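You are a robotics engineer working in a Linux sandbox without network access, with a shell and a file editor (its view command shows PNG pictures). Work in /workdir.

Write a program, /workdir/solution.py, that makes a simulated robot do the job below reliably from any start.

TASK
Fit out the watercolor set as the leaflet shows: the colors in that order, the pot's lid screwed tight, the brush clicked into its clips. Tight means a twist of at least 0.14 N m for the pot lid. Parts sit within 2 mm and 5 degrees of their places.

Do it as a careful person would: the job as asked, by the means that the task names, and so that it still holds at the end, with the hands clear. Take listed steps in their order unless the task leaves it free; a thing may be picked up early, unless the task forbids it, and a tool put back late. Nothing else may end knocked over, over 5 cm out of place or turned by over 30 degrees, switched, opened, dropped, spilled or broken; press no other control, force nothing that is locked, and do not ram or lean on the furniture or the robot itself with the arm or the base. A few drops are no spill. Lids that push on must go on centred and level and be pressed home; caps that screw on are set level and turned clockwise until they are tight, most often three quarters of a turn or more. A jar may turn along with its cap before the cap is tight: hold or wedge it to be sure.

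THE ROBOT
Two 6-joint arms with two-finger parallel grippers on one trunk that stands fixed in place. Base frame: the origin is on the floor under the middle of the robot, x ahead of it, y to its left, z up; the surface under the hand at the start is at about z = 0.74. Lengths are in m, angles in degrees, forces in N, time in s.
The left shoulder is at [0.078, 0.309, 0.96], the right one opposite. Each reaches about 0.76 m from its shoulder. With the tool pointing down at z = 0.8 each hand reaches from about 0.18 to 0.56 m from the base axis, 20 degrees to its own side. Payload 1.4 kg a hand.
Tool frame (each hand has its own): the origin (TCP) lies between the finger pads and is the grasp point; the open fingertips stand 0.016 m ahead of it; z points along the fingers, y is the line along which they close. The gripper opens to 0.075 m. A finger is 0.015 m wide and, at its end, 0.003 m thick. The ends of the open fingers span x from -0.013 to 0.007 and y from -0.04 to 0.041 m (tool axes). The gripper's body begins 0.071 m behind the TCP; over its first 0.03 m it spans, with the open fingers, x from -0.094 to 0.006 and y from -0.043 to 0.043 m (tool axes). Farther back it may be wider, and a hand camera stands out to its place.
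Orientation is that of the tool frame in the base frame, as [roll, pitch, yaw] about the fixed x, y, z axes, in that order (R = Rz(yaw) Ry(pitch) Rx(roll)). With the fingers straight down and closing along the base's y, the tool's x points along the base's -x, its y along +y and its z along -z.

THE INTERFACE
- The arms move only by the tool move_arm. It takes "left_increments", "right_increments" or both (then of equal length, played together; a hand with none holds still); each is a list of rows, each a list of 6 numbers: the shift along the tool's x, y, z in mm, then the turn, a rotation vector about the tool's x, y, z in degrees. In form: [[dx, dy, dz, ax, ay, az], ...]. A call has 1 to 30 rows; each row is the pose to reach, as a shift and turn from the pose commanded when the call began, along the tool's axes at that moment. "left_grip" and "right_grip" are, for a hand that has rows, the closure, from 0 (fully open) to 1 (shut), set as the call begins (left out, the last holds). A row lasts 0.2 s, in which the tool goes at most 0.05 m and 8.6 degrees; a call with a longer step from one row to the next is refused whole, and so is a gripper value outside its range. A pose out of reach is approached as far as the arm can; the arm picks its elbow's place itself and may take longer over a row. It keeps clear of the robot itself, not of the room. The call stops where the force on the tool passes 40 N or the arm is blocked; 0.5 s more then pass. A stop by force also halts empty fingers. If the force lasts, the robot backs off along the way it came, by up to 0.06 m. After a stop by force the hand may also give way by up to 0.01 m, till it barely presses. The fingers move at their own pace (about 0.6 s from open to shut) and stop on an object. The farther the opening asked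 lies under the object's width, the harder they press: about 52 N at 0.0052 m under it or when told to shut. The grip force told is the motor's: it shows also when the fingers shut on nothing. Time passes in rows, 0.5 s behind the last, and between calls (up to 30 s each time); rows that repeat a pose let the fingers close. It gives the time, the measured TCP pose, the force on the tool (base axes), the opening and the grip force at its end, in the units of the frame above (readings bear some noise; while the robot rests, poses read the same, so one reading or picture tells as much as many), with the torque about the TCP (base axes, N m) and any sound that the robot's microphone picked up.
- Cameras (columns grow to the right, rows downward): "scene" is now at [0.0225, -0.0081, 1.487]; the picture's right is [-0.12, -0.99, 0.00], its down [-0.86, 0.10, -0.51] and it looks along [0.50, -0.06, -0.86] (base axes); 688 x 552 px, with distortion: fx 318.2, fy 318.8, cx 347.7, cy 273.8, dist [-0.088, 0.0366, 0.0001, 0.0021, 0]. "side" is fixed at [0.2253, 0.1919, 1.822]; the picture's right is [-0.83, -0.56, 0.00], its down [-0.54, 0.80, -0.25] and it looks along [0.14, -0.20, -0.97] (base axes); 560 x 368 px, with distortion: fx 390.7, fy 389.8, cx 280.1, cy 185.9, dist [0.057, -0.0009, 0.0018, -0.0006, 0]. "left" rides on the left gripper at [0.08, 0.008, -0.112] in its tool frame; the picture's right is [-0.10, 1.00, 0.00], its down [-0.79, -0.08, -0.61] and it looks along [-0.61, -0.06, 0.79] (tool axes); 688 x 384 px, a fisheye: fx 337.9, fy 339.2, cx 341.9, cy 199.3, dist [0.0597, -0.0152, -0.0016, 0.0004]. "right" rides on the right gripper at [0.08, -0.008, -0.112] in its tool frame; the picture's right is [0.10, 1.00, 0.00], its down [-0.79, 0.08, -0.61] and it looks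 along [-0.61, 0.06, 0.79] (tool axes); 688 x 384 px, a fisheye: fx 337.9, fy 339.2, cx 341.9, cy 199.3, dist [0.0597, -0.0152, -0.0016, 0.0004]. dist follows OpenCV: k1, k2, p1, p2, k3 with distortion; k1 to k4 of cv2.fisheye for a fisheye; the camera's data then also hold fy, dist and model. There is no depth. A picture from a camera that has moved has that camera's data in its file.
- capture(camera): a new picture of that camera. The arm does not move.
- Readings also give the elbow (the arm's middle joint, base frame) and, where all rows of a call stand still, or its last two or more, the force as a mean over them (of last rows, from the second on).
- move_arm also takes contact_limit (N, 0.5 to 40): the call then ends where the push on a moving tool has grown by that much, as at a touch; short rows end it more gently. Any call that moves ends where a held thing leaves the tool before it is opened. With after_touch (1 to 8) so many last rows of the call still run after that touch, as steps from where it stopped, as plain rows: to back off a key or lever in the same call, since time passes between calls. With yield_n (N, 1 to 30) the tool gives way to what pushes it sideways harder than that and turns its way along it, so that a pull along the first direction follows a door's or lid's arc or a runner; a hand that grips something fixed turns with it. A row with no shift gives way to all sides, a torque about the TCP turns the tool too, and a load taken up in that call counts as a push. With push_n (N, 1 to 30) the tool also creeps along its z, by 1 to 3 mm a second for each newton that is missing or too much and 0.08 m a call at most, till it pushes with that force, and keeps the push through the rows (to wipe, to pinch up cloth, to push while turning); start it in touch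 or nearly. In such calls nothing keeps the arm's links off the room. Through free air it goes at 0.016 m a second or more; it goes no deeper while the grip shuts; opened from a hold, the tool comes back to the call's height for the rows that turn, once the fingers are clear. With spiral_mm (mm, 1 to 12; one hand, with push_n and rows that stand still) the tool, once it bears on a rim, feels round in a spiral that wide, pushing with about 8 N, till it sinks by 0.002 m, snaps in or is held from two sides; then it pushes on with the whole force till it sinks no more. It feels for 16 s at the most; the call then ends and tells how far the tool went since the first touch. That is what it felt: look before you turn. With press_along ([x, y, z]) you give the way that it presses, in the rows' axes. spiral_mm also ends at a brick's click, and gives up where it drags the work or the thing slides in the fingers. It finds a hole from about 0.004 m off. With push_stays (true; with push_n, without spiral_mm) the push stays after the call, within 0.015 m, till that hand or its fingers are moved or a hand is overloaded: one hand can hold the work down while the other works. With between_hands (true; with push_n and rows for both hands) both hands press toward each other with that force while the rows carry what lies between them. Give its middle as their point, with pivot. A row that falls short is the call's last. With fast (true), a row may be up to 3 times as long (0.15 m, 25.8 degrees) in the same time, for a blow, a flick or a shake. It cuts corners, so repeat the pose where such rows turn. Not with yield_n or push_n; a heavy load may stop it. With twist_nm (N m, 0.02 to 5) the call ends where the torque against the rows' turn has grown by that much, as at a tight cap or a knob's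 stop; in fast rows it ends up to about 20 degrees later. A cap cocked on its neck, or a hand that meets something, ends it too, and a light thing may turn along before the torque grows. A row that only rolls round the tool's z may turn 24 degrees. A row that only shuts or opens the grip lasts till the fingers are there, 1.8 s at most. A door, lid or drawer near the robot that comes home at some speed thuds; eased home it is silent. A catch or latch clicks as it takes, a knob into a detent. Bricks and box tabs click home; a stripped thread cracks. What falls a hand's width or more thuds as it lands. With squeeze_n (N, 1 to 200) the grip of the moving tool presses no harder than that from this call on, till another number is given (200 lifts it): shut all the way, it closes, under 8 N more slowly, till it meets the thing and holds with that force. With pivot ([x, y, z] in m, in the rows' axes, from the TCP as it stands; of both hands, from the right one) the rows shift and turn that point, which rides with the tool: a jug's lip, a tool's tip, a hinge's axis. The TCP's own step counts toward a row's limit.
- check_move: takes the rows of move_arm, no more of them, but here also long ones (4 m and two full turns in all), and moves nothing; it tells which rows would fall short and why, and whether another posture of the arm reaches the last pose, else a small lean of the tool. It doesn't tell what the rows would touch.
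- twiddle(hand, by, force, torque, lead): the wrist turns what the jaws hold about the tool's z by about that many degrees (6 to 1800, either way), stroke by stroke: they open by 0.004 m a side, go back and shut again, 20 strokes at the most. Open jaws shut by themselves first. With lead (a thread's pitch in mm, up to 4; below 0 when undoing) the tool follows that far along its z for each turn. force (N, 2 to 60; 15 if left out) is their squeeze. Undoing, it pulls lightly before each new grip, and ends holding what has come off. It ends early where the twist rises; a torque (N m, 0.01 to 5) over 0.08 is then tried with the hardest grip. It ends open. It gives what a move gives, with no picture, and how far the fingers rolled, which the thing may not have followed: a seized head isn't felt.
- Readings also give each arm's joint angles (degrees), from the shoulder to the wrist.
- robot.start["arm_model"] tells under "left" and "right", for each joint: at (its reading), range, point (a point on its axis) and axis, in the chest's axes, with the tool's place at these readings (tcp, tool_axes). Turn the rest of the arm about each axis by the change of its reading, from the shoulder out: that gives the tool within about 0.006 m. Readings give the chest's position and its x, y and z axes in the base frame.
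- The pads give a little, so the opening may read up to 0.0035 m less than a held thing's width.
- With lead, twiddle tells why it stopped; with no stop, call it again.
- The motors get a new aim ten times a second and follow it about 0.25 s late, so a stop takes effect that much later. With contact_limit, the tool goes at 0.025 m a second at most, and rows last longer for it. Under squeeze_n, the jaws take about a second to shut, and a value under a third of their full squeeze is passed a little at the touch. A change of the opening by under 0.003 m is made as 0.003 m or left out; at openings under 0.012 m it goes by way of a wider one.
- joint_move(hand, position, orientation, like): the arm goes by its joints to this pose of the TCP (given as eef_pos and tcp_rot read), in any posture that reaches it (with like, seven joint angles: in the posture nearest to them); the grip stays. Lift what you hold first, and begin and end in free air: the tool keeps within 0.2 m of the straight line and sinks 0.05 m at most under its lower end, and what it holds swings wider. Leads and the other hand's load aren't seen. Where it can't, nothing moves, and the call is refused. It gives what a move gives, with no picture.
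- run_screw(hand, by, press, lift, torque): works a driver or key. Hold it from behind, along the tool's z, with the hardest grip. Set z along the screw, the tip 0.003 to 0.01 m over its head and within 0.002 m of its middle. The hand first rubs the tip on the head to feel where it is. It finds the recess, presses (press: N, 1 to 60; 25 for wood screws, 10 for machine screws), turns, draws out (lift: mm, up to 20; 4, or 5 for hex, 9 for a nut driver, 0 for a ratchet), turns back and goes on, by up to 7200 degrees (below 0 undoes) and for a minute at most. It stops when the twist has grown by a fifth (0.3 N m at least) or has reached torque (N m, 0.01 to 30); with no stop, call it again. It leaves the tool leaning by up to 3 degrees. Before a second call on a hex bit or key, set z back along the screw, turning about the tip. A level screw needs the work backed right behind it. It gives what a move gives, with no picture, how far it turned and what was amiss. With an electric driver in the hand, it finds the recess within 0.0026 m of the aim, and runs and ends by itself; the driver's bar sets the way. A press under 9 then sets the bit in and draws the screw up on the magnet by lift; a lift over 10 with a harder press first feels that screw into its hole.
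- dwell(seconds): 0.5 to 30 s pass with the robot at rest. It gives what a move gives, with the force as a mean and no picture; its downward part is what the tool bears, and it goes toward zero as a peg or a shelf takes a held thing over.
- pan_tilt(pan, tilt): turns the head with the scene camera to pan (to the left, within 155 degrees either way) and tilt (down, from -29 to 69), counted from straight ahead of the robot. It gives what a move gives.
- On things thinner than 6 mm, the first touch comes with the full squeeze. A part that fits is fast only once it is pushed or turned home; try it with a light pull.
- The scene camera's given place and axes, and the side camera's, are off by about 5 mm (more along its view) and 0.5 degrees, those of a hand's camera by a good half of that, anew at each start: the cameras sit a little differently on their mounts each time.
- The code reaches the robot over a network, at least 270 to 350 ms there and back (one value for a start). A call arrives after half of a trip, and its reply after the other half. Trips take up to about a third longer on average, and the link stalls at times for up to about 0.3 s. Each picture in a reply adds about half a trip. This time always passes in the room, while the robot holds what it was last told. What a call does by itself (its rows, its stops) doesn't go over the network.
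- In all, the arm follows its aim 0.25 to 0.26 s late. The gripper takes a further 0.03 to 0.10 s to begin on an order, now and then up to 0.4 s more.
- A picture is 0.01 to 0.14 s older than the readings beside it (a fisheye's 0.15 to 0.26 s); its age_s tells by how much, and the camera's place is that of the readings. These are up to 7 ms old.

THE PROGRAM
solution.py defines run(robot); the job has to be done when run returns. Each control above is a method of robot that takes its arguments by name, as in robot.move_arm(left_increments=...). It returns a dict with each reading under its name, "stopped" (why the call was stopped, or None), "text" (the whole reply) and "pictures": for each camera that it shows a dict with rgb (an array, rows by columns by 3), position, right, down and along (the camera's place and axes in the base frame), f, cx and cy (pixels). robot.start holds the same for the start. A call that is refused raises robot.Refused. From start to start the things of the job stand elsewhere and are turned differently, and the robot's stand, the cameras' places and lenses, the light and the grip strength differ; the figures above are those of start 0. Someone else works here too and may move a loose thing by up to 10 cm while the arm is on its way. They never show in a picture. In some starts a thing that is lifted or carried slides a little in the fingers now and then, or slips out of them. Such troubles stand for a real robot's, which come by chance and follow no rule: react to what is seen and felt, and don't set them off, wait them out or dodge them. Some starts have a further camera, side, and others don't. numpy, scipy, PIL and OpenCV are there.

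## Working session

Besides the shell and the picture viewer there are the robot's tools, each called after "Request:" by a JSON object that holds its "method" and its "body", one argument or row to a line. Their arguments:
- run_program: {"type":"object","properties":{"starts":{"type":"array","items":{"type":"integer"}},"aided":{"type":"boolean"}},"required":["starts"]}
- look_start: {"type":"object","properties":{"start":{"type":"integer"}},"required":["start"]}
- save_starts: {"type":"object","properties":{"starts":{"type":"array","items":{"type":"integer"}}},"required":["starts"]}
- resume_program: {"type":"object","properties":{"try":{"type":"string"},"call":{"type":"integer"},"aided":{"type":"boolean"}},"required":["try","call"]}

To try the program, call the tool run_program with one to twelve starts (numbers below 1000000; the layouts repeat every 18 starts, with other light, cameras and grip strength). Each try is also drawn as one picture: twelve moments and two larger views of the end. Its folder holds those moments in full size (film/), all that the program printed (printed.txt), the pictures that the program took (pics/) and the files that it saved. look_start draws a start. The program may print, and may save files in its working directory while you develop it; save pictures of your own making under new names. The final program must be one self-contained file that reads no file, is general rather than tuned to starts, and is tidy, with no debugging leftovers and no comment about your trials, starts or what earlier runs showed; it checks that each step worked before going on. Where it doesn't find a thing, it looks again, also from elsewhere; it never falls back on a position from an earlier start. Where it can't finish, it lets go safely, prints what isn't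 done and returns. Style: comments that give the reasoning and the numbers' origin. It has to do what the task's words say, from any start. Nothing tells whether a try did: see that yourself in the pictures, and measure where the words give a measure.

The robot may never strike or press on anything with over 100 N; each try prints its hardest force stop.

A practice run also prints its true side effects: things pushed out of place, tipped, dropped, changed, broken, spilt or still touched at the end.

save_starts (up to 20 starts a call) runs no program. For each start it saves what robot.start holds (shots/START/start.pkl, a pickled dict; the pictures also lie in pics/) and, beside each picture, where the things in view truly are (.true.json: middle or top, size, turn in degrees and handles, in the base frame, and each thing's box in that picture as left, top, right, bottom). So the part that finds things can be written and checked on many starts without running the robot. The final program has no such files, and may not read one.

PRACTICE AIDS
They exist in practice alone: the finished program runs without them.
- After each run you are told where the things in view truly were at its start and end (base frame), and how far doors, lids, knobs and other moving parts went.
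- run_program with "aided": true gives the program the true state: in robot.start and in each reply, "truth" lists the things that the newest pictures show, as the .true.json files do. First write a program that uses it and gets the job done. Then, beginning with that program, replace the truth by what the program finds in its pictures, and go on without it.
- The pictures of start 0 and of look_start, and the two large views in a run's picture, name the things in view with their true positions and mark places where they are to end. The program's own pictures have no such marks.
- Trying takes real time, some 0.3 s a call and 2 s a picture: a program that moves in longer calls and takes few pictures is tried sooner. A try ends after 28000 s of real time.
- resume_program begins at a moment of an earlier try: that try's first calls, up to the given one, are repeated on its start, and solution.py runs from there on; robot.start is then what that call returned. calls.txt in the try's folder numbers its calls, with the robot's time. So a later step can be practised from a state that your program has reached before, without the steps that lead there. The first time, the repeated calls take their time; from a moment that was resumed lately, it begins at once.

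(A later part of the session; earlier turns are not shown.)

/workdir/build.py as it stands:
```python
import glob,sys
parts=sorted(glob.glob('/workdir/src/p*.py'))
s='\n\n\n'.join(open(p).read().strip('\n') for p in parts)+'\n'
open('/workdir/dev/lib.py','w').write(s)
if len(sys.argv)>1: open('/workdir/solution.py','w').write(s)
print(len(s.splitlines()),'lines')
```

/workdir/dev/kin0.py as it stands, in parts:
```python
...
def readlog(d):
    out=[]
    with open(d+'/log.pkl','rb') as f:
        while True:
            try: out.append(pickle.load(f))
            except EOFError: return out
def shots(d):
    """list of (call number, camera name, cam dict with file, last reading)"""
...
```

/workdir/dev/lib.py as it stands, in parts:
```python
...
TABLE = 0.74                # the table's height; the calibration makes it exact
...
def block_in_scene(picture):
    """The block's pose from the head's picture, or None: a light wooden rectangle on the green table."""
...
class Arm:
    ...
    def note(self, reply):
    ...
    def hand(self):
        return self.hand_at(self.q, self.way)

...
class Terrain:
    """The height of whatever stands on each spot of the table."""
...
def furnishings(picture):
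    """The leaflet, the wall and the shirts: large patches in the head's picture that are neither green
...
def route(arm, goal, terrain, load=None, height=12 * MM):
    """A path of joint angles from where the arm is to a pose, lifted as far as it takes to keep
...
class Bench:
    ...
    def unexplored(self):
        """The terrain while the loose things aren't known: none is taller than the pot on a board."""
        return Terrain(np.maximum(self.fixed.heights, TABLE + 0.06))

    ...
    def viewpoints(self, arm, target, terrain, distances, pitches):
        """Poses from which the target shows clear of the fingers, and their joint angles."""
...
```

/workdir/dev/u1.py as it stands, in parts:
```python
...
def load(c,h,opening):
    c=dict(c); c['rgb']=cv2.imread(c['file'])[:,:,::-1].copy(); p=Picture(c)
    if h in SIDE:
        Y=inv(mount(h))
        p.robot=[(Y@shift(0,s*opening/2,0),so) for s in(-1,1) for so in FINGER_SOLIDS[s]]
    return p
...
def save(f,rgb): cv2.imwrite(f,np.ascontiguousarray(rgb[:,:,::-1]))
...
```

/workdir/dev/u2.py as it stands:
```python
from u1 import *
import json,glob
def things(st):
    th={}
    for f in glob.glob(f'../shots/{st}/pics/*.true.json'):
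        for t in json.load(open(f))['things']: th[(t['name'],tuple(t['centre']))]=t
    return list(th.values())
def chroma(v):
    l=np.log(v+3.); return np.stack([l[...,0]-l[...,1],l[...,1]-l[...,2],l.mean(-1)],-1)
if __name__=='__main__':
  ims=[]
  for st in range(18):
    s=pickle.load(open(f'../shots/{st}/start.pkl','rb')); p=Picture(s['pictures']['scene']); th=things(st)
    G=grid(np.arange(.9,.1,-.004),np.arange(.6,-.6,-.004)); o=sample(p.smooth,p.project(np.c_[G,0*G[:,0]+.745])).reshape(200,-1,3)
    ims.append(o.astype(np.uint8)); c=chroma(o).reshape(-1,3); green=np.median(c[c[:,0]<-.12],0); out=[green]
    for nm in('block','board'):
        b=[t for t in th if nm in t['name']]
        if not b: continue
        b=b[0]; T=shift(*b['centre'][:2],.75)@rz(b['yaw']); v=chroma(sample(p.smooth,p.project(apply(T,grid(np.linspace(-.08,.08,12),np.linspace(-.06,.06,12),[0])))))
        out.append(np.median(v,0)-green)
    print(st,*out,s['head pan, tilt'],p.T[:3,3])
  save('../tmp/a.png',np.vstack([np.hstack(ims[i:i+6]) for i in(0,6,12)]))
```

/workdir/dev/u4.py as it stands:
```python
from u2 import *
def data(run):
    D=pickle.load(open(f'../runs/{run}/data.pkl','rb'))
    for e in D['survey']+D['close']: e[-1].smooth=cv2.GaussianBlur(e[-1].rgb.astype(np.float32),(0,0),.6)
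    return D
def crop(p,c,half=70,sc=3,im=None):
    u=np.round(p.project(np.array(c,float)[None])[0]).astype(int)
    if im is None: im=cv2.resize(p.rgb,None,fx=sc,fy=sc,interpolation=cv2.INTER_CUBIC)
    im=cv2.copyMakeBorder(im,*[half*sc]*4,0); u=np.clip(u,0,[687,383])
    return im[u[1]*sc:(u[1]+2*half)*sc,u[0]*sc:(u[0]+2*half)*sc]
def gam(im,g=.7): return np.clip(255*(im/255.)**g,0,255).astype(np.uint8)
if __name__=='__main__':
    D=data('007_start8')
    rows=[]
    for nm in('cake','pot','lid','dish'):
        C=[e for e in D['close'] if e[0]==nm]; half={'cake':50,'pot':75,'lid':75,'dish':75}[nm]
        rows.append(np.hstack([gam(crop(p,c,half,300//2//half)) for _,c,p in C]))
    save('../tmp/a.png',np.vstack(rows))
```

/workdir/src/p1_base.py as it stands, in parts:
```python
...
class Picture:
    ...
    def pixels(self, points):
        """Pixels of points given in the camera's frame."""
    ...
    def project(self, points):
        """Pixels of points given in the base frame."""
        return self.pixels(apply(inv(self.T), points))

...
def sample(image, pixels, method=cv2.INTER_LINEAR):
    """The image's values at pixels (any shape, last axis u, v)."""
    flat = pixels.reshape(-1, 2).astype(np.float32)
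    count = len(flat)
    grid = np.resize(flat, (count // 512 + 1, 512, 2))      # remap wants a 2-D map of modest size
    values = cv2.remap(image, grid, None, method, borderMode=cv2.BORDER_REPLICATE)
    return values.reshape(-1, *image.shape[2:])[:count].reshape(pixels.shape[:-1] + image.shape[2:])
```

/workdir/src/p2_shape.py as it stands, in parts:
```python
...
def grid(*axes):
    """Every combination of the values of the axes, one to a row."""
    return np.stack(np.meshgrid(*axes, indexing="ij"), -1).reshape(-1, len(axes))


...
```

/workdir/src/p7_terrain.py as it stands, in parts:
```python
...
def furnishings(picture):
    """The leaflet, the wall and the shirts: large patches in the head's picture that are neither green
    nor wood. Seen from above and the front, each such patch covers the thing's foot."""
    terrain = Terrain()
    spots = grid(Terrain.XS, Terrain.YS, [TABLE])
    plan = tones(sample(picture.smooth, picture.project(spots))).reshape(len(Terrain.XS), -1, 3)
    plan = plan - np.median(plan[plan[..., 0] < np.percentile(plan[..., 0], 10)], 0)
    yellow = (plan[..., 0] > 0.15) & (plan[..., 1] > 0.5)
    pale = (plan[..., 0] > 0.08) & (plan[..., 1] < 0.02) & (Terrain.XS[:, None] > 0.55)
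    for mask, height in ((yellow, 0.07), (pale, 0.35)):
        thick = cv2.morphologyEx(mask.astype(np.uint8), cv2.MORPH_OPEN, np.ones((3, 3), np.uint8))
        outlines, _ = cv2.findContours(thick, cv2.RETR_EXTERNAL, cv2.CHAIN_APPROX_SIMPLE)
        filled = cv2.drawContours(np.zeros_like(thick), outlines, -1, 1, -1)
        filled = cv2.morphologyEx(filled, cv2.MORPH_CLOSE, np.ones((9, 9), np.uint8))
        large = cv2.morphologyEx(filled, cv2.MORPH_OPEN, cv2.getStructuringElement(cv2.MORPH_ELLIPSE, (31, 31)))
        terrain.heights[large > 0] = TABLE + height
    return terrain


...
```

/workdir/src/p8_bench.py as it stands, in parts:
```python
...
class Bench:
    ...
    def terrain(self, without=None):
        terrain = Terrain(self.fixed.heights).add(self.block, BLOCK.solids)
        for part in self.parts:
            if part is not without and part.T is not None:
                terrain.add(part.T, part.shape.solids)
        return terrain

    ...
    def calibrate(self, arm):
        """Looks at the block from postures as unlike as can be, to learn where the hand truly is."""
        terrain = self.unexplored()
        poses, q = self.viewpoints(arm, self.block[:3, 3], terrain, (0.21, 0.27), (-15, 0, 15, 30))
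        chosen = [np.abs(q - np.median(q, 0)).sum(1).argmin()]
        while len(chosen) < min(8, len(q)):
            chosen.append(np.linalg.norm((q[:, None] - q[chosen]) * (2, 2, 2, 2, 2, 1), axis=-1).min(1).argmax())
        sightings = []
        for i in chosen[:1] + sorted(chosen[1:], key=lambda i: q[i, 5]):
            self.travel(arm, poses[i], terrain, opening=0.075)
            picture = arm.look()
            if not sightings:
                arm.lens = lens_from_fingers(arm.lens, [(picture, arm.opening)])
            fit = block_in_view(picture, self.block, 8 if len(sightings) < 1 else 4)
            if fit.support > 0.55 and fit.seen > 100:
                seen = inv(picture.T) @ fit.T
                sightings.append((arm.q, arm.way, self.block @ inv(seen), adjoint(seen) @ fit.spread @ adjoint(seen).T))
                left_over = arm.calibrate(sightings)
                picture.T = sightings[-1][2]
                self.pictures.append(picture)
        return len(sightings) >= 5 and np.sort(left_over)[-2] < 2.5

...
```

Request:
{"method": "run_program", "body": {
  "starts": [1,20,6,25,9,12,13,33,16,18],
  "aided": true
}}

```text
start 1: the program crashed; ended at 6 s after 5 calls; force stops 0; side effects: none; picture: runs/008_start1/film.png
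truly, at the start (base frame, m): paint set block middle [0.576, -0.112, 0.755], turned -93.0 degrees; pan rack middle [0.582, 0.155, 0.754], turned -92.0 degrees; pan rack middle [0.733, -0.022, 0.746], turned 118.0 degrees; watercolor cake middle [0.507, 0.132, 0.755], turned -95.0 degrees; watercolor cake middle [0.399, 0.006, 0.747], turned 107.0 degrees; watercolor cake middle [0.509, 0.184, 0.755], turned -89.0 degrees; watercolor cake middle [0.366, -0.245, 0.747], turned 49.0 degrees; watercolor cake middle [0.723, -0.166, 0.747], turned 89.0 degrees; watercolor cake middle [0.531, 0.083, 0.755], turned 83.0 degrees; watercolor cake middle [0.524, 0.24, 0.755], turned -27.0 degrees; watercolor cake middle [0.401, -0.079, 0.747], turned -43.0 degrees; water pot middle [0.428, -0.192, 0.763], turned 63.0 degrees; mixing dish middle [0.538, -0.394, 0.757], turned 83.0 degrees; pot lid middle [0.628, -0.482, 0.746], turned 47.0 degrees; travel brush middle [0.475, -0.335, 0.761], turned -90.0 degrees; brush and pot board middle [0.55, -0.345, 0.751], turned -90.0 degrees
truly, at the end (base frame, m): paint set block middle [0.576, -0.112, 0.755], turned -93.0 degrees; pan rack middle [0.582, 0.155, 0.754], turned -92.0 degrees; pan rack middle [0.733, -0.022, 0.746], turned 118.0 degrees; watercolor cake middle [0.507, 0.132, 0.755], turned -95.0 degrees; watercolor cake middle [0.399, 0.006, 0.747], turned 107.0 degrees; watercolor cake middle [0.509, 0.184, 0.755], turned -89.0 degrees; watercolor cake middle [0.366, -0.245, 0.747], turned 49.0 degrees; watercolor cake middle [0.723, -0.166, 0.747], turned 89.0 degrees; watercolor cake middle [0.531, 0.083, 0.755], turned 83.0 degrees; watercolor cake middle [0.524, 0.24, 0.755], turned -27.0 degrees; watercolor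 cake middle [0.401, -0.079, 0.747], turned -43.0 degrees; water pot middle [0.428, -0.192, 0.763], turned 63.0 degrees; mixing dish middle [0.538, -0.394, 0.757], turned 83.0 degrees; pot lid middle [0.628, -0.482, 0.746], turned 47.0 degrees; travel brush middle [0.475, -0.335, 0.761], turned -90.0 degrees; brush and pot board middle [0.55, -0.345, 0.751], turned -90.0 degrees
Traceback (most recent call last):
  File "solution.py", line 12, in run
    ok.append(b.calibrate(arm)); ter=b.unexplored()
              ~~~~~~~~~~~^^^^^
  File "/workdir/dev/lib.py", line 1052, in calibrate
    self.travel(arm, poses[i], terrain, opening=0.075)
    ~~~~~~~~~~~^^^^^^^^^^^^^^^^^^^^^^^^^^^^^^^^^^^^^^^
  File "/workdir/dev/lib.py", line 1000, in travel
    raise Trouble("no way there")
lib.Trouble: no way there

start 20: the program ran to its end; ended at 112 s after 65 calls; force stops 0; side effects: none; picture: runs/008_start20/film.png
truly, at the start (base frame, m): paint set block middle [0.53, -0.095, 0.755], turned -90.0 degrees; pan rack middle [0.526, 0.19, 0.754], turned -109.0 degrees; pan rack middle [0.681, -0.024, 0.746], turned 47.0 degrees; watercolor cake middle [0.514, 0.095, 0.755], turned 49.0 degrees; watercolor cake middle [0.33, -0.054, 0.747], turned -33.0 degrees; watercolor cake middle [0.459, 0.172, 0.755], turned -91.0 degrees; watercolor cake middle [0.399, 0.026, 0.751], turned -143.0 degrees; watercolor cake middle [0.683, -0.17, 0.747], turned 44.0 degrees; watercolor cake middle [0.383, -0.025, 0.747], turned -175.0 degrees; watercolor cake middle [0.462, 0.224, 0.755], turned -94.0 degrees; watercolor cake middle [0.716, 0.113, 0.747], turned -169.0 degrees; water pot middle [0.341, -0.146, 0.763], turned -113.0 degrees; mixing dish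 middle [0.497, -0.309, 0.757], turned -127.0 degrees; pot lid middle [0.566, -0.389, 0.754], turned 139.0 degrees; travel brush middle [0.415, -0.324, 0.761], turned -101.0 degrees; brush and pot board middle [0.487, -0.349, 0.751], turned -101.0 degrees
truly, at the end (base frame, m): paint set block middle [0.53, -0.095, 0.755], turned -90.0 degrees; pan rack middle [0.526, 0.19, 0.754], turned -109.0 degrees; pan rack middle [0.681, -0.024, 0.746], turned 47.0 degrees; watercolor cake middle [0.514, 0.095, 0.755], turned 49.0 degrees; watercolor cake middle [0.33, -0.054, 0.747], turned -33.0 degrees; watercolor cake middle [0.459, 0.172, 0.755], turned -91.0 degrees; watercolor cake middle [0.399, 0.026, 0.751], turned -143.0 degrees; watercolor cake middle [0.683, -0.17, 0.747], turned 44.0 degrees; watercolor cake middle [0.383, -0.025, 0.747], turned -175.0 degrees; watercolor cake middle [0.462, 0.224, 0.755], turned -94.0 degrees; watercolor cake middle [0.716, 0.113, 0.747], turned -169.0 degrees; water pot middle [0.341, -0.146, 0.763], turned -113.0 degrees; mixing dish middle [0.497, -0.309, 0.757], turned -127.0 degrees; pot lid middle [0.566, -0.389, 0.754], turned 139.0 degrees; travel brush middle [0.415, -0.324, 0.761], turned -101.0 degrees; brush and pot board middle [0.487, -0.349, 0.751], turned -101.0 degrees
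[np.True_, np.True_]

start 6: the program ran to its end; ended at 119 s after 69 calls; force stops 0; side effects: none; picture: runs/008_start6/film.png
truly, at the start (base frame, m): paint set block middle [0.516, -0.053, 0.755], turned -6.0 degrees; pan rack middle [0.493, 0.198, 0.754], turned -91.0 degrees; pan rack middle [0.561, 0.318, 0.753], turned 15.0 degrees; watercolor cake middle [0.418, 0.15, 0.755], turned 24.0 degrees; watercolor cake middle [0.574, 0.122, 0.755], turned 141.0 degrees; watercolor cake middle [0.419, 0.225, 0.755], turned -88.0 degrees; watercolor cake middle [0.594, 0.194, 0.753], turned -150.0 degrees; watercolor cake middle [0.314, -0.023, 0.747], turned 165.0 degrees; watercolor cake middle [0.621, 0.069, 0.747], turned -91.0 degrees; watercolor cake middle [0.465, 0.317, 0.751], turned -93.0 degrees; watercolor cake middle [0.482, 0.067, 0.749], turned -97.0 degrees; water pot middle [0.271, -0.151, 0.763], turned 152.0 degrees; mixing dish middle [0.466, -0.31, 0.757], turned -83.0 degrees; pot lid middle [0.64, -0.256, 0.746], turned -126.0 degrees; travel brush middle [0.353, -0.288, 0.761], turned -88.0 degrees; brush and pot board middle [0.429, -0.296, 0.751], turned -88.0 degrees
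truly, at the end (base frame, m): paint set block middle [0.516, -0.053, 0.755], turned -6.0 degrees; pan rack middle [0.493, 0.198, 0.754], turned -91.0 degrees; pan rack middle [0.561, 0.318, 0.753], turned 15.0 degrees; watercolor cake middle [0.418, 0.15, 0.755], turned 24.0 degrees; watercolor cake middle [0.574, 0.122, 0.755], turned 141.0 degrees; watercolor cake middle [0.419, 0.225, 0.755], turned -88.0 degrees; watercolor cake middle [0.594, 0.194, 0.753], turned -150.0 degrees; watercolor cake middle [0.314, -0.023, 0.747], turned 165.0 degrees; watercolor cake middle [0.621, 0.069, 0.747], turned -91.0 degrees; watercolor cake middle [0.465, 0.317, 0.751], turned -93.0 degrees; watercolor cake middle [0.482, 0.067, 0.749], turned -97.0 degrees; water pot middle [0.271, -0.151, 0.763], turned 152.0 degrees; mixing dish middle [0.466, -0.31, 0.757], turned -83.0 degrees; pot lid middle [0.64, -0.256, 0.746], turned -126.0 degrees; travel brush middle [0.353, -0.288, 0.761], turned -88.0 degrees; yellow t-shirt middle [0.472, -0.573, 0.762], its own corners (two of the hem, then the upper outer ends) [[0.421, -0.58, 0.745], [0.44, -0.571, 0.742], [0.51, -0.63, 0.741], [0.388, -0.495, 0.741]], the middle of its top edge [0.52, -0.529, 0.742], 22% lying open
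[np.True_, np.True_]

start 25: the program ran to its end; ended at 109 s after 65 calls; force stops 0; side effects: none; picture: runs/008_start25/film.png
truly, at the start (base frame, m): paint set block middle [0.536, -0.106, 0.755], turned -96.0 degrees; pan rack middle [0.548, 0.157, 0.754], turned -91.0 degrees; pan rack middle [0.678, 0.101, 0.751], turned -169.0 degrees; watercolor cake middle [0.494, 0.131, 0.755], turned 48.0 degrees; watercolor cake middle [0.329, 0.221, 0.747], turned -115.0 degrees; watercolor cake middle [0.475, 0.184, 0.755], turned -88.0 degrees; watercolor cake middle [0.343, -0.087, 0.747], turned 177.0 degrees; watercolor cake middle [0.35, 0.077, 0.749], turned 167.0 degrees; watercolor cake middle [0.536, 0.052, 0.755], turned 164.0 degrees; watercolor cake middle [0.476, 0.254, 0.755], turned 0.0 degrees; watercolor cake middle [0.621, 0.251, 0.755], turned -82.0 degrees; water pot middle [0.389, -0.202, 0.763], turned -97.0 degrees; mixing dish middle [0.461, -0.314, 0.757], turned -96.0 degrees; pot lid middle [0.567, -0.389, 0.754], turned 23.0 degrees; travel brush middle [0.415, -0.343, 0.761], turned -97.0 degrees; brush and pot board middle [0.488, -0.363, 0.751], turned -97.0 degrees
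truly, at the end (base frame, m): paint set block middle [0.536, -0.106, 0.755], turned -96.0 degrees; pan rack middle [0.548, 0.157, 0.754], turned -91.0 degrees; pan rack middle [0.678, 0.101, 0.751], turned -169.0 degrees; watercolor cake middle [0.494, 0.131, 0.755], turned 48.0 degrees; watercolor cake middle [0.329, 0.221, 0.747], turned -115.0 degrees; watercolor cake middle [0.475, 0.184, 0.755], turned -88.0 degrees; watercolor cake middle [0.343, -0.087, 0.747], turned 177.0 degrees; watercolor cake middle [0.35, 0.077, 0.749], turned 167.0 degrees; watercolor cake middle [0.536, 0.052, 0.755], turned 164.0 degrees; watercolor cake middle [0.476, 0.254, 0.755], turned 0.0 degrees; watercolor cake middle [0.621, 0.251, 0.755], turned -82.0 degrees; water pot middle [0.389, -0.202, 0.763], turned -97.0 degrees; mixing dish middle [0.461, -0.314, 0.757], turned -96.0 degrees; pot lid middle [0.567, -0.389, 0.754], turned 23.0 degrees; travel brush middle [0.415, -0.343, 0.761], turned -97.0 degrees; brush and pot board middle [0.488, -0.363, 0.751], turned -97.0 degrees
[np.True_, np.True_]

start 9: the program ran to its end; ended at 120 s after 73 calls; force stops 0; side effects: none; picture: runs/008_start9/film.png
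truly, at the start (base frame, m): paint set block middle [0.555, -0.007, 0.755], turned -175.0 degrees; pan rack middle [0.544, 0.268, 0.754], turned -90.0 degrees; pan rack middle [0.339, 0.215, 0.751], turned 81.0 degrees; watercolor cake middle [0.466, 0.227, 0.755], turned -93.0 degrees; watercolor cake middle [0.378, 0.03, 0.747], turned -16.0 degrees; watercolor cake middle [0.458, 0.301, 0.755], turned -114.0 degrees; watercolor cake middle [0.583, 0.354, 0.755], turned 40.0 degrees; watercolor cake middle [0.328, 0.0, 0.747], turned -32.0 degrees; watercolor cake middle [0.683, 0.122, 0.747], turned 105.0 degrees; watercolor cake middle [0.474, 0.356, 0.755], turned 35.0 degrees; watercolor cake middle [0.681, 0.197, 0.747], turned 167.0 degrees; water pot middle [0.599, -0.43, 0.758], turned -178.0 degrees; mixing dish middle [0.49, -0.298, 0.757], turned -101.0 degrees; pot lid middle [0.344, -0.134, 0.746], turned -159.0 degrees; travel brush middle [0.451, -0.23, 0.761], turned -103.0 degrees; pan board middle [0.5, 0.253, 0.744], turned -90.0 degrees
truly, at the end (base frame, m): paint set block middle [0.555, -0.007, 0.755], turned -175.0 degrees; pan rack middle [0.544, 0.268, 0.754], turned -90.0 degrees; pan rack middle [0.339, 0.215, 0.751], turned 81.0 degrees; watercolor cake middle [0.466, 0.227, 0.755], turned -93.0 degrees; watercolor cake middle [0.378, 0.03, 0.747], turned -16.0 degrees; watercolor cake middle [0.458, 0.301, 0.755], turned -114.0 degrees; watercolor cake middle [0.583, 0.354, 0.755], turned 40.0 degrees; watercolor cake middle [0.328, 0.0, 0.747], turned -32.0 degrees; watercolor cake middle [0.683, 0.122, 0.747], turned 105.0 degrees; watercolor cake middle [0.474, 0.356, 0.755], turned 35.0 degrees; watercolor cake middle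 [0.681, 0.197, 0.747], turned 167.0 degrees; water pot middle [0.599, -0.43, 0.758], turned -178.0 degrees; mixing dish middle [0.49, -0.298, 0.757], turned -101.0 degrees; pot lid middle [0.344, -0.134, 0.746], turned -159.0 degrees; travel brush middle [0.451, -0.23, 0.761], turned -103.0 degrees; yellow t-shirt middle [0.522, -0.523, 0.762], its own corners (two of the hem, then the upper outer ends) [[0.471, -0.53, 0.745], [0.49, -0.521, 0.742], [0.56, -0.58, 0.741], [0.438, -0.445, 0.741]], the middle of its top edge [0.57, -0.479, 0.742], 22% lying open
[np.True_, np.True_]

start 12: the program ran to its end; ended at 116 s after 69 calls; force stops 0; side effects: none; picture: runs/008_start12/film.png
truly, at the start (base frame, m): paint set block middle [0.508, -0.08, 0.755], turned 9.0 degrees; pan rack middle [0.53, 0.154, 0.754], turned -89.0 degrees; pan rack middle [0.615, 0.133, 0.754], turned -178.0 degrees; watercolor cake middle [0.456, 0.127, 0.755], turned -92.0 degrees; watercolor cake middle [0.363, 0.196, 0.755], turned 84.0 degrees; watercolor cake middle [0.456, 0.179, 0.755], turned -86.0 degrees; watercolor cake middle [0.703, 0.076, 0.747], turned -70.0 degrees; watercolor cake middle [0.7, -0.032, 0.747], turned -169.0 degrees; watercolor cake middle [0.361, -0.025, 0.747], turned -17.0 degrees; watercolor cake middle [0.44, 0.28, 0.749], turned -95.0 degrees; watercolor cake middle [0.567, 0.272, 0.752], turned -179.0 degrees; water pot middle [0.412, -0.22, 0.763], turned 107.0 degrees; mixing dish middle [0.528, -0.33, 0.757], turned 12.0 degrees; pot lid middle [0.592, -0.251, 0.754], turned 69.0 degrees; travel brush middle [0.425, -0.335, 0.761], turned -90.0 degrees; pan board middle [0.49, 0.153, 0.744], turned -89.0 degrees
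truly, at the end (base frame, m): paint set block middle [0.508, -0.08, 0.755], turned 9.0 degrees; pan rack middle [0.53, 0.154, 0.754], turned -89.0 degrees; pan rack middle [0.615, 0.133, 0.754], turned -178.0 degrees; watercolor cake middle [0.456, 0.127, 0.755], turned -92.0 degrees; watercolor cake middle [0.363, 0.196, 0.755], turned 84.0 degrees; watercolor cake middle [0.456, 0.179, 0.755], turned -86.0 degrees; watercolor cake middle [0.703, 0.076, 0.747], turned -70.0 degrees; watercolor cake middle [0.7, -0.032, 0.747], turned -169.0 degrees; watercolor cake middle [0.361, -0.025, 0.747], turned -17.0 degrees; watercolor cake middle [0.44, 0.28, 0.749], turned -95.0 degrees; watercolor cake middle [0.567, 0.272, 0.752], turned -179.0 degrees; water pot middle [0.412, -0.22, 0.763], turned 107.0 degrees; mixing dish middle [0.528, -0.33, 0.757], turned 12.0 degrees; pot lid middle [0.592, -0.251, 0.754], turned 69.0 degrees; travel brush middle [0.425, -0.335, 0.761], turned -90.0 degrees; brush and pot board middle [0.5, -0.345, 0.751], turned -90.0 degrees
[np.True_, np.True_]

start 13: the program ran to its end; ended at 115 s after 68 calls; force stops 0; side effects: none; picture: runs/008_start13/film.png
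truly, at the start (base frame, m): paint set block middle [0.574, 0.015, 0.755], turned -90.0 degrees; pan rack middle [0.578, 0.258, 0.754], turned 94.0 degrees; pan rack middle [0.728, 0.03, 0.746], turned 86.0 degrees; watercolor cake middle [0.516, 0.227, 0.755], turned -93.0 degrees; watercolor cake middle [0.418, 0.381, 0.747], turned 147.0 degrees; watercolor cake middle [0.516, 0.279, 0.755], turned -87.0 degrees; watercolor cake middle [0.374, 0.32, 0.747], turned -143.0 degrees; watercolor cake middle [0.453, 0.158, 0.755], turned -109.0 degrees; watercolor cake middle [0.432, 0.307, 0.755], turned 114.0 degrees; watercolor cake middle [0.555, 0.379, 0.751], turned -176.0 degrees; watercolor cake middle [0.605, 0.361, 0.755], turned 122.0 degrees; water pot middle [0.71, -0.263, 0.763], turned -35.0 degrees; mixing dish middle [0.518, -0.239, 0.757], turned 93.0 degrees; pot lid middle [0.425, -0.082, 0.746], turned -165.0 degrees; travel brush middle [0.475, -0.235, 0.761], turned -90.0 degrees; brush and pot board middle [0.55, -0.245, 0.751], turned -90.0 degrees
truly, at the end (base frame, m): paint set block middle [0.574, 0.015, 0.755], turned -90.0 degrees; pan rack middle [0.578, 0.258, 0.754], turned 94.0 degrees; pan rack middle [0.728, 0.03, 0.746], turned 86.0 degrees; watercolor cake middle [0.516, 0.227, 0.755], turned -93.0 degrees; watercolor cake middle [0.418, 0.381, 0.747], turned 147.0 degrees; watercolor cake middle [0.516, 0.279, 0.755], turned -87.0 degrees; watercolor cake middle [0.374, 0.32, 0.747], turned -143.0 degrees; watercolor cake middle [0.453, 0.158, 0.755], turned -109.0 degrees; watercolor cake middle [0.432, 0.307, 0.755], turned 114.0 degrees; watercolor cake middle [0.555, 0.379, 0.751], turned -176.0 degrees; watercolor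 cake middle [0.605, 0.361, 0.755], turned 122.0 degrees; water pot middle [0.71, -0.263, 0.763], turned -35.0 degrees; mixing dish middle [0.518, -0.239, 0.757], turned 93.0 degrees; pot lid middle [0.425, -0.082, 0.746], turned -165.0 degrees; travel brush middle [0.475, -0.235, 0.761], turned -90.0 degrees; yellow t-shirt middle [0.572, -0.523, 0.762], its own corners (two of the hem, then the upper outer ends) [[0.521, -0.53, 0.745], [0.54, -0.521, 0.742], [0.61, -0.58, 0.741], [0.488, -0.445, 0.741]], the middle of its top edge [0.62, -0.479, 0.742], 22% lying open
[np.True_, np.True_]

start 33: the program crashed; ended at 6 s after 5 calls; force stops 0; side effects: none; picture: runs/008_start33/film.png
truly, at the start (base frame, m): paint set block middle [0.47, -0.106, 0.755], turned -91.0 degrees; pan rack middle [0.473, 0.185, 0.754], turned -90.0 degrees; pan rack middle [0.642, -0.026, 0.746], turned 30.0 degrees; watercolor cake middle [0.406, 0.098, 0.755], turned 11.0 degrees; watercolor cake middle [0.669, 0.13, 0.747], turned 72.0 degrees; watercolor cake middle [0.415, 0.175, 0.755], turned -86.0 degrees; watercolor cake middle [0.5, 0.104, 0.755], turned 82.0 degrees; watercolor cake middle [0.292, -0.106, 0.747], turned 109.0 degrees; watercolor cake middle [0.302, 0.235, 0.752], turned 101.0 degrees; watercolor cake middle [0.407, 0.27, 0.752], turned -17.0 degrees; watercolor cake middle [0.328, 0.024, 0.747], turned 81.0 degrees; water pot middle [0.557, -0.267, 0.767], turned -39.0 degrees; mixing dish middle [0.465, -0.341, 0.757], turned 85.0 degrees; pot lid middle [0.537, -0.43, 0.754], turned 174.0 degrees; travel brush middle [0.366, -0.363, 0.761], turned -81.0 degrees; brush and pot board middle [0.442, -0.362, 0.751], turned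 -81.0 degrees
truly, at the end (base frame, m): paint set block middle [0.47, -0.106, 0.755], turned -91.0 degrees; pan rack middle [0.473, 0.185, 0.754], turned -90.0 degrees; pan rack middle [0.642, -0.026, 0.746], turned 30.0 degrees; watercolor cake middle [0.406, 0.098, 0.755], turned 11.0 degrees; watercolor cake middle [0.669, 0.13, 0.747], turned 72.0 degrees; watercolor cake middle [0.415, 0.175, 0.755], turned -86.0 degrees; watercolor cake middle [0.5, 0.104, 0.755], turned 82.0 degrees; watercolor cake middle [0.292, -0.106, 0.747], turned 109.0 degrees; watercolor cake middle [0.302, 0.235, 0.752], turned 101.0 degrees; watercolor cake middle [0.407, 0.27, 0.752], turned -17.0 degrees; watercolor cake middle [0.328, 0.024, 0.747], turned 81.0 degrees; water pot middle [0.557, -0.267, 0.767], turned -39.0 degrees; mixing dish middle [0.465, -0.341, 0.757], turned 85.0 degrees; pot lid middle [0.537, -0.43, 0.754], turned 174.0 degrees; travel brush middle [0.366, -0.363, 0.761], turned -81.0 degrees; yellow t-shirt middle [0.472, -0.623, 0.762], its own corners (two of the hem, then the upper outer ends) [[0.421, -0.63, 0.745], [0.44, -0.621, 0.742], [0.51, -0.68, 0.741], [0.388, -0.545, 0.741]], the middle of its top edge [0.52, -0.579, 0.742], 22% lying open
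Traceback (most recent call last):
  File "solution.py", line 12, in run
    ok.append(b.calibrate(arm)); ter=b.unexplored()
              ~~~~~~~~~~~^^^^^
  File "/workdir/dev/lib.py", line 1052, in calibrate
    self.travel(arm, poses[i], terrain, opening=0.075)
    ~~~~~~~~~~~^^^^^^^^^^^^^^^^^^^^^^^^^^^^^^^^^^^^^^^
  File "/workdir/dev/lib.py", line 1000, in travel
    raise Trouble("no way there")
lib.Trouble: no way there

start 16: the program crashed; ended at 6 s after 5 calls; force stops 0; side effects: none; picture: runs/008_start16/film.png
truly, at the start (base frame, m): paint set block middle [0.5, -0.163, 0.755], turned -88.0 degrees; pan rack middle [0.489, 0.099, 0.754], turned -88.0 degrees; pan rack middle [0.644, 0.022, 0.746], turned 85.0 degrees; watercolor cake middle [0.416, 0.07, 0.755], turned -91.0 degrees; watercolor cake middle [0.347, 0.001, 0.755], turned 50.0 degrees; watercolor cake middle [0.436, 0.123, 0.755], turned 157.0 degrees; watercolor cake middle [0.292, -0.18, 0.747], turned 173.0 degrees; watercolor cake middle [0.331, -0.053, 0.747], turned 79.0 degrees; watercolor cake middle [0.558, 0.205, 0.755], turned 112.0 degrees; watercolor cake middle [0.474, 0.205, 0.755], turned 125.0 degrees; watercolor cake middle [0.446, 0.262, 0.747], turned -168.0 degrees; water pot middle [0.618, -0.339, 0.758], turned 97.0 degrees; mixing dish middle [0.478, -0.443, 0.757], turned 55.0 degrees; pot lid middle [0.283, -0.393, 0.746], turned -40.0 degrees; travel brush middle [0.382, -0.398, 0.761], turned -91.0 degrees; brush and pot board middle [0.458, -0.408, 0.751], turned -91.0 degrees
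truly, at the end (base frame, m): paint set block middle [0.5, -0.163, 0.755], turned -88.0 degrees; pan rack middle [0.489, 0.099, 0.754], turned -88.0 degrees; pan rack middle [0.644, 0.022, 0.746], turned 85.0 degrees; watercolor cake middle [0.416, 0.07, 0.755], turned -91.0 degrees; watercolor cake middle [0.347, 0.001, 0.755], turned 50.0 degrees; watercolor cake middle [0.436, 0.123, 0.755], turned 157.0 degrees; watercolor cake middle [0.292, -0.18, 0.747], turned 173.0 degrees; watercolor cake middle [0.331, -0.053, 0.747], turned 79.0 degrees; watercolor cake middle [0.558, 0.205, 0.755], turned 112.0 degrees; watercolor cake middle [0.474, 0.205, 0.755], turned 125.0 degrees; watercolor cake middle [0.446, 0.262, 0.747], turned -168.0 degrees; water pot middle [0.618, -0.339, 0.758], turned 97.0 degrees; mixing dish middle [0.478, -0.443, 0.757], turned 55.0 degrees; pot lid middle [0.283, -0.393, 0.746], turned -40.0 degrees; travel brush middle [0.382, -0.398, 0.761], turned -91.0 degrees; brush and pot board middle [0.458, -0.408, 0.751], turned -91.0 degrees
Traceback (most recent call last):
  File "solution.py", line 12, in run
    ok.append(b.calibrate(arm)); ter=b.unexplored()
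              ~~~~~~~~~~~^^^^^
  File "/workdir/dev/lib.py", line 1052, in calibrate
    self.travel(arm, poses[i], terrain, opening=0.075)
    ~~~~~~~~~~~^^^^^^^^^^^^^^^^^^^^^^^^^^^^^^^^^^^^^^^
  File "/workdir/dev/lib.py", line 1000, in travel
    raise Trouble("no way there")
lib.Trouble: no way there

start 18: the program crashed; ended at 21 s after 14 calls; force stops 0; side effects: none; picture: runs/008_start18/film.png
truly, at the start (base frame, m): paint set block middle [0.464, -0.128, 0.755], turned 179.0 degrees; pan rack middle [0.49, 0.153, 0.754], turned -90.0 degrees; pan rack middle [0.617, 0.121, 0.751], turned 50.0 degrees; watercolor cake middle [0.437, 0.098, 0.755], turned 174.0 degrees; watercolor cake middle [0.39, 0.318, 0.747], turned -38.0 degrees; watercolor cake middle [0.432, 0.203, 0.755], turned -106.0 degrees; watercolor cake middle [0.293, -0.087, 0.747], turned -145.0 degrees; watercolor cake middle [0.347, 0.232, 0.755], turned 100.0 degrees; watercolor cake middle [0.644, -0.149, 0.747], turned 96.0 degrees; watercolor cake middle [0.431, 0.27, 0.752], turned 12.0 degrees; watercolor cake middle [0.514, 0.317, 0.747], turned 103.0 degrees; water pot middle [0.644, -0.215, 0.763], turned 35.0 degrees; mixing dish middle [0.449, -0.296, 0.757], turned 27.0 degrees; pot lid middle [0.681, -0.304, 0.746], turned 173.0 degrees; travel brush middle [0.375, -0.335, 0.761], turned -90.0 degrees; brush and pot board middle [0.45, -0.345, 0.751], turned -90.0 degrees
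truly, at the end (base frame, m): paint set block middle [0.464, -0.128, 0.755], turned 179.0 degrees; pan rack middle [0.49, 0.153, 0.754], turned -90.0 degrees; pan rack middle [0.617, 0.121, 0.751], turned 50.0 degrees; watercolor cake middle [0.437, 0.098, 0.755], turned 174.0 degrees; watercolor cake middle [0.39, 0.318, 0.747], turned -38.0 degrees; watercolor cake middle [0.432, 0.203, 0.755], turned -106.0 degrees; watercolor cake middle [0.293, -0.087, 0.747], turned -145.0 degrees; watercolor cake middle [0.347, 0.232, 0.755], turned 100.0 degrees; watercolor cake middle [0.644, -0.149, 0.747], turned 96.0 degrees; watercolor cake middle [0.431, 0.27, 0.752], turned 12.0 degrees; watercolor cake middle [0.514, 0.317, 0.747], turned 103.0 degrees; water pot middle [0.644, -0.215, 0.763], turned 35.0 degrees; mixing dish middle [0.449, -0.296, 0.757], turned 27.0 degrees; pot lid middle [0.681, -0.304, 0.746], turned 173.0 degrees; travel brush middle [0.375, -0.335, 0.761], turned -90.0 degrees; pan board middle [0.45, 0.153, 0.744], turned -90.0 degrees
Traceback (most recent call last):
  File "solution.py", line 12, in run
    ok.append(b.calibrate(arm)); ter=b.unexplored()
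              ~~~~~~~~~~~^^^^^
  File "/workdir/dev/lib.py", line 1052, in calibrate
    self.travel(arm, poses[i], terrain, opening=0.075)
    ~~~~~~~~~~~^^^^^^^^^^^^^^^^^^^^^^^^^^^^^^^^^^^^^^^
  File "/workdir/dev/lib.py", line 1000, in travel
    raise Trouble("no way there")
lib.Trouble: no way there
```

```bash
cd /workdir/dev && cat > u9.py <<'E'
from u4 import *
class FakeRobot:
    def __init__(s,start): s.start=start
ims=[]
for st in(1,33,16,18):
    d=f'../runs/008_start{st}'; L=kin0.readlog(d); S=kin0.shots(d); b=Bench(FakeRobot(L[0][2])); sc=load(S[0][2],'scene',0)
    b.block=block_in_scene(sc).T; b.fixed=furnishings(sc); arm=b.arms[0]; arm.note([r for n,k,r in L if 'clock' in r][-1])
    ter=b.unexplored(); P,q=b.viewpoints(arm,b.block[:3,3],ter,(.21,.27),(-15,0,15,30))
    print(st,len(P),sum(route(arm,T,ter) is None for T in P),arm.hand[:3,3],np.degrees(np.median(q,0)))
    o=sample(sc.smooth,sc.project(grid(Terrain.XS,Terrain.YS,[TABLE]))).reshape(500,-1,3); o[...,0]+=120*(b.fixed.heights>1); o[...,2]+=120*(abs(b.fixed.heights-.81)<.01)
    ims.append(np.clip(o,0,255).astype(np.uint8)[::-2,::-2])
top=np.hstack(ims); ims=[]
for st in(20,6,25,9,12,13):
    D=data(f'008_start{st}'); c,p=D['close'][0]; ims.append(cv2.resize(gam(crop(p,c,130,2))[::-1,::-1],(533,533))[:400])
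save('../tmp/a.png',np.vstack([top[:,:1599],np.hstack(ims[:3]),np.hstack(ims[3:])]))
E
python u9.py
```

```text
1 4 4 [0.22 0.5  0.97] [38.16 58.35 50.72 42.01 89.95  0.79]
33 11 3 [0.22 0.5  0.97] [42.74 49.94 65.05 45.79 88.95 -2.02]
16 5 5 [0.22 0.5  0.97] [45.69 51.79 63.04 36.11 89.91  0.84]
18 8 0 [ 0.42 -0.04  0.84] [46.59 44.13 76.2  34.74 90.15  1.64]Traceback (most recent call last):
  File "/workdir/dev/u9.py", line 14, in <module>
    D=data(f'008_start{st}'); c,p=D['close'][0]; ims.append(cv2.resize(gam(crop(p,c,130,2))[::-1,::-1],(533,533))[:400])
                                  ~~~~~~~~~~^^^
IndexError: list index out of range
```

View /workdir/tmp/a.png

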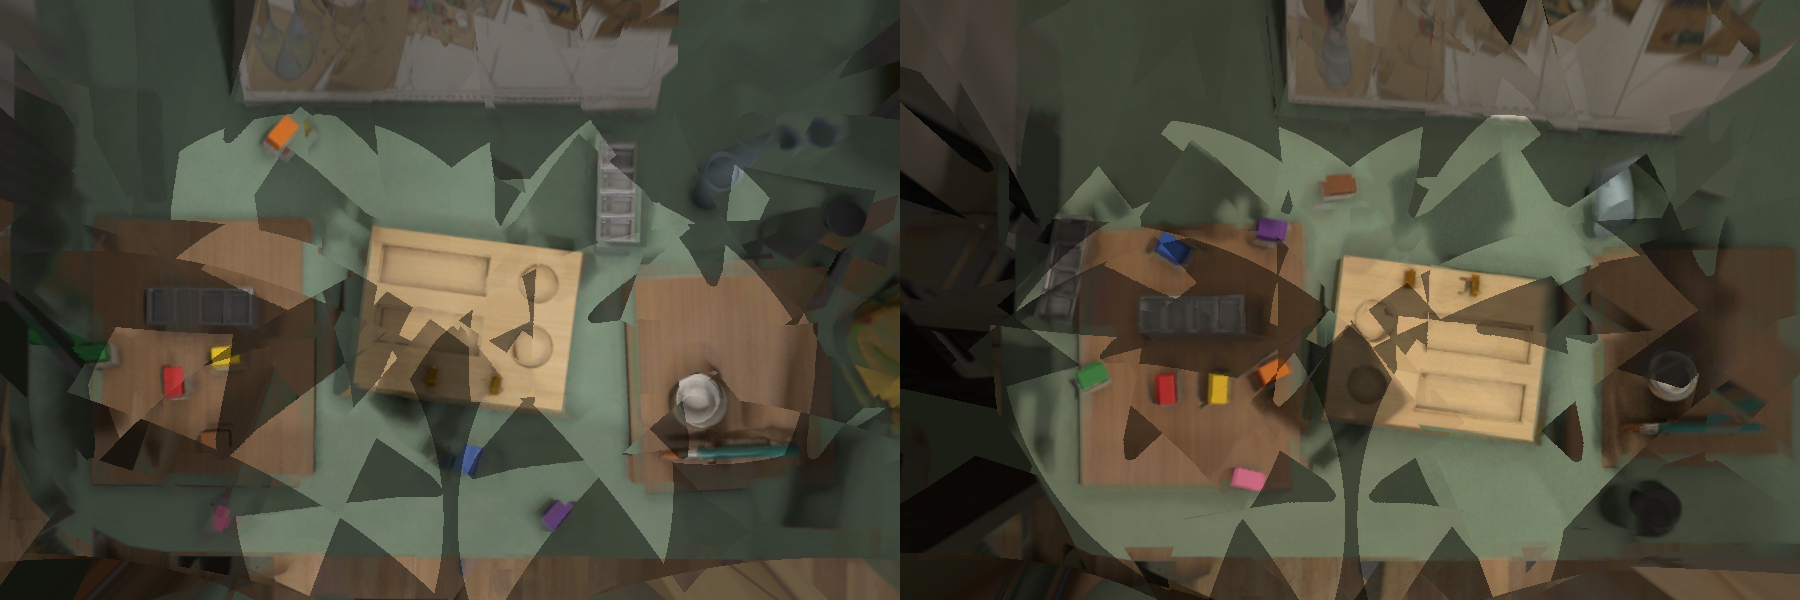

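```bash
cd /workdir/dev && sed -i "s/c,p=D\['close'\]\[0\]; /c,p=D['close'][0] if D['close'] else (D['block'][:3,3],D['scene']); /" u9.py && python u9.py >/dev/null
```

```text
(no output)
```

View /workdir/tmp/a.png

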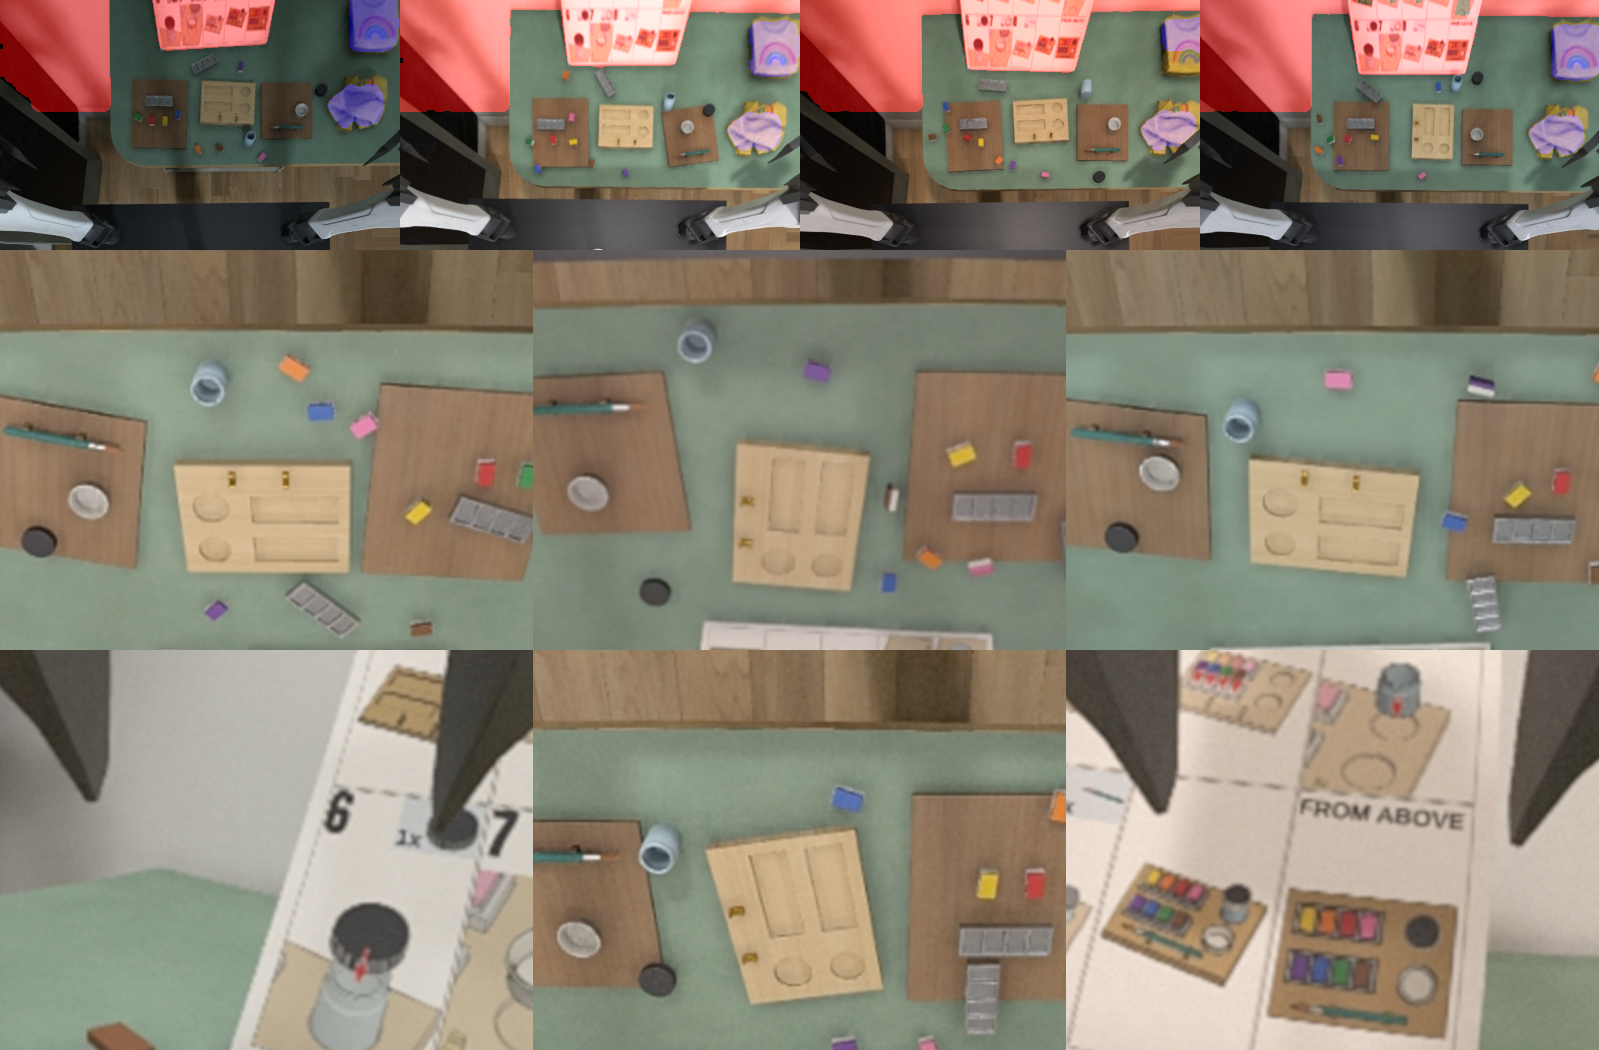

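```bash
cd /workdir && python - <<'E'
s=open('src/p7_terrain.py').read()
s=s.replace('''    pale = (plan[..., 0] > 0.08) & (plan[..., 1] < 0.02) & (Terrain.XS[:, None] > 0.55)
''','''    green = cv2.morphologyEx((plan[..., 0] < 0.07).astype(np.uint8), cv2.MORPH_OPEN, np.ones((15, 15), np.uint8))
    _, patches, stats, _ = cv2.connectedComponentsWithStats(green * (plan[..., 2] > -0.9))
    large = np.isin(patches, 1 + np.flatnonzero(stats[1:, cv2.CC_STAT_AREA] > 0.1 * stats[1:, cv2.CC_STAT_AREA].max()))
    top = cv2.fillConvexPoly(np.zeros_like(green), cv2.convexHull(cv2.findNonZero(large.astype(np.uint8))), 1)
    pale = (plan[..., 0] > 0.08) & (plan[..., 1] < 0.02) & (Terrain.XS[:, None] > 0.55) & (top > 0)
''').replace("""        terrain.heights[large > 0] = TABLE + height
    return terrain""","""        terrain.heights[large > 0] = TABLE + height
    return terrain""")
open('src/p7_terrain.py','w').write(s)
s=open('src/p8_bench.py').read()
s=s.replace("(0.21, 0.27), (-15, 0, 15, 30))","(0.21, 0.25, 0.29, 0.33), (-15, 0, 10, 20, 30, 40))")
open('src/p8_bench.py','w').write(s)
E
python build.py; cd dev; cat > u10.py <<'E'
from u4 import *
class FakeRobot:
    def __init__(s,start): s.start=start
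import glob
ims=[]
for d in sorted(glob.glob('../runs/00[78]_*')):
    L=kin0.readlog(d); S=kin0.shots(d); b=Bench(FakeRobot(L[0][2])); sc=load(S[0][2],'scene',0)
    b.block=block_in_scene(sc).T; b.fixed=furnishings(sc); out=[]
    for arm in b.arms:
        arm.note(L[2][2]); ter=b.unexplored(); P,q=b.viewpoints(arm,b.block[:3,3],ter,(0.21, 0.25, 0.29, 0.33), (-15, 0, 10, 20, 30, 40))
        out.append((len(P),sum(route(arm,T,ter) is None for T in P[::3]),np.degrees(np.ptp(q,axis=0)).round()))
    print(d[8:],out)
    o=sample(sc.smooth,sc.project(grid(Terrain.XS,Terrain.YS,[TABLE]))).reshape(500,-1,3); o[...,0]+=120*(b.fixed.heights>1); o[...,2]+=120*(abs(b.fixed.heights-.81)<.01)
    ims.append(np.clip(o,0,255).astype(np.uint8)[::-3,::-3])
D=data('008_start13'); c,p=D['close'][0]
u=np.round(p.project(c[None])[0]).astype(int)
def back(x,y): return np.array([u[0]+130-(x-1066)/533*260,u[1]+130-(y-650)/533*260])-.5
def norm(uv): return cv2.fisheye.undistortPoints(np.array(uv,float).reshape(-1,1,2),p.K,p.dist).reshape(-1,2)
H=cv2.getPerspectiveTransform(np.float32([(-105,80),(105,80),(105,-80),(-105,-80)]),norm([back(1288,889),back(1457,905),back(1443,1039),back(1269,1020)]).astype(np.float32))
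P=grid(np.arange(100,-100,-.4),np.arange(-125,125,.25))[:,::-1]; n=cv2.perspectiveTransform(P[None],H)[0]
im=gam(np.clip(sample(p.smooth,p.pixels(np.c_[n,np.ones(len(n))]),cv2.INTER_CUBIC),0,255).reshape(500,1000,3)); im[::5,20::40]=(0,0,255)
top=np.vstack([np.hstack(ims[:6]),np.hstack(ims[6:])]); save('../tmp/a.png',np.vstack([top,cv2.copyMakeBorder(im,0,0,0,top.shape[1]-1000,0)]))
E
python u10.py
```

```text
1075 lines
007_start4 [(89, 0, array([ 47.,  58., 100.,  87.,  70., 207.])), (182, 0, array([ 63.,  66.,  93.,  83.,  79., 223.]))]
007_start8 [(116, 0, array([ 50.,  64., 108.,  89.,  70., 214.])), (150, 0, array([ 52.,  64., 102.,  90.,  70., 222.]))]
008_start1 [(22, 0, array([34., 29., 63., 53., 63., 94.])), (70, 0, array([ 50.,  51.,  99.,  84.,  79., 167.]))]
008_start12 [(47, 0, array([ 41.,  46.,  84.,  70.,  76., 137.])), (125, 0, array([ 56.,  63., 105.,  89.,  80., 214.]))]
008_start13 [(43, 0, array([ 44.,  44.,  82.,  67.,  76., 140.])), (36, 0, array([ 40.,  37.,  79.,  68.,  71., 118.]))]
008_start16 [(27, 0, array([ 35.,  35.,  74.,  63.,  70., 113.])), (164, 0, array([ 60.,  68., 106.,  91.,  80., 219.]))]
008_start18 [(43, 0, array([ 39.,  46.,  91.,  75.,  66., 138.])), (180, 0, array([ 64.,  64., 100.,  90.,  80., 223.]))]
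008_start20 [(37, 0, array([ 43.,  40.,  82.,  69.,  76., 139.])), (107, 0, array([ 54.,  61., 105.,  88.,  80., 213.]))]
008_start25 [(35, 0, array([ 42.,  43.,  79.,  64.,  76., 138.])), (113, 0, array([ 55.,  61., 104.,  87.,  80., 220.]))]
008_start33 [(48, 0, array([ 41.,  50.,  92.,  79.,  79., 153.])), (157, 0, array([ 59.,  67., 105.,  89.,  80., 219.]))]
008_start6 [(50, 0, array([ 46.,  45.,  81.,  64.,  77., 143.])), (104, 0, array([ 54.,  61., 106.,  88.,  80., 208.]))]
008_start9 [(52, 0, array([ 47.,  48.,  90.,  74.,  79., 163.])), (57, 0, array([ 48.,  49.,  92.,  80.,  80., 164.]))]
```

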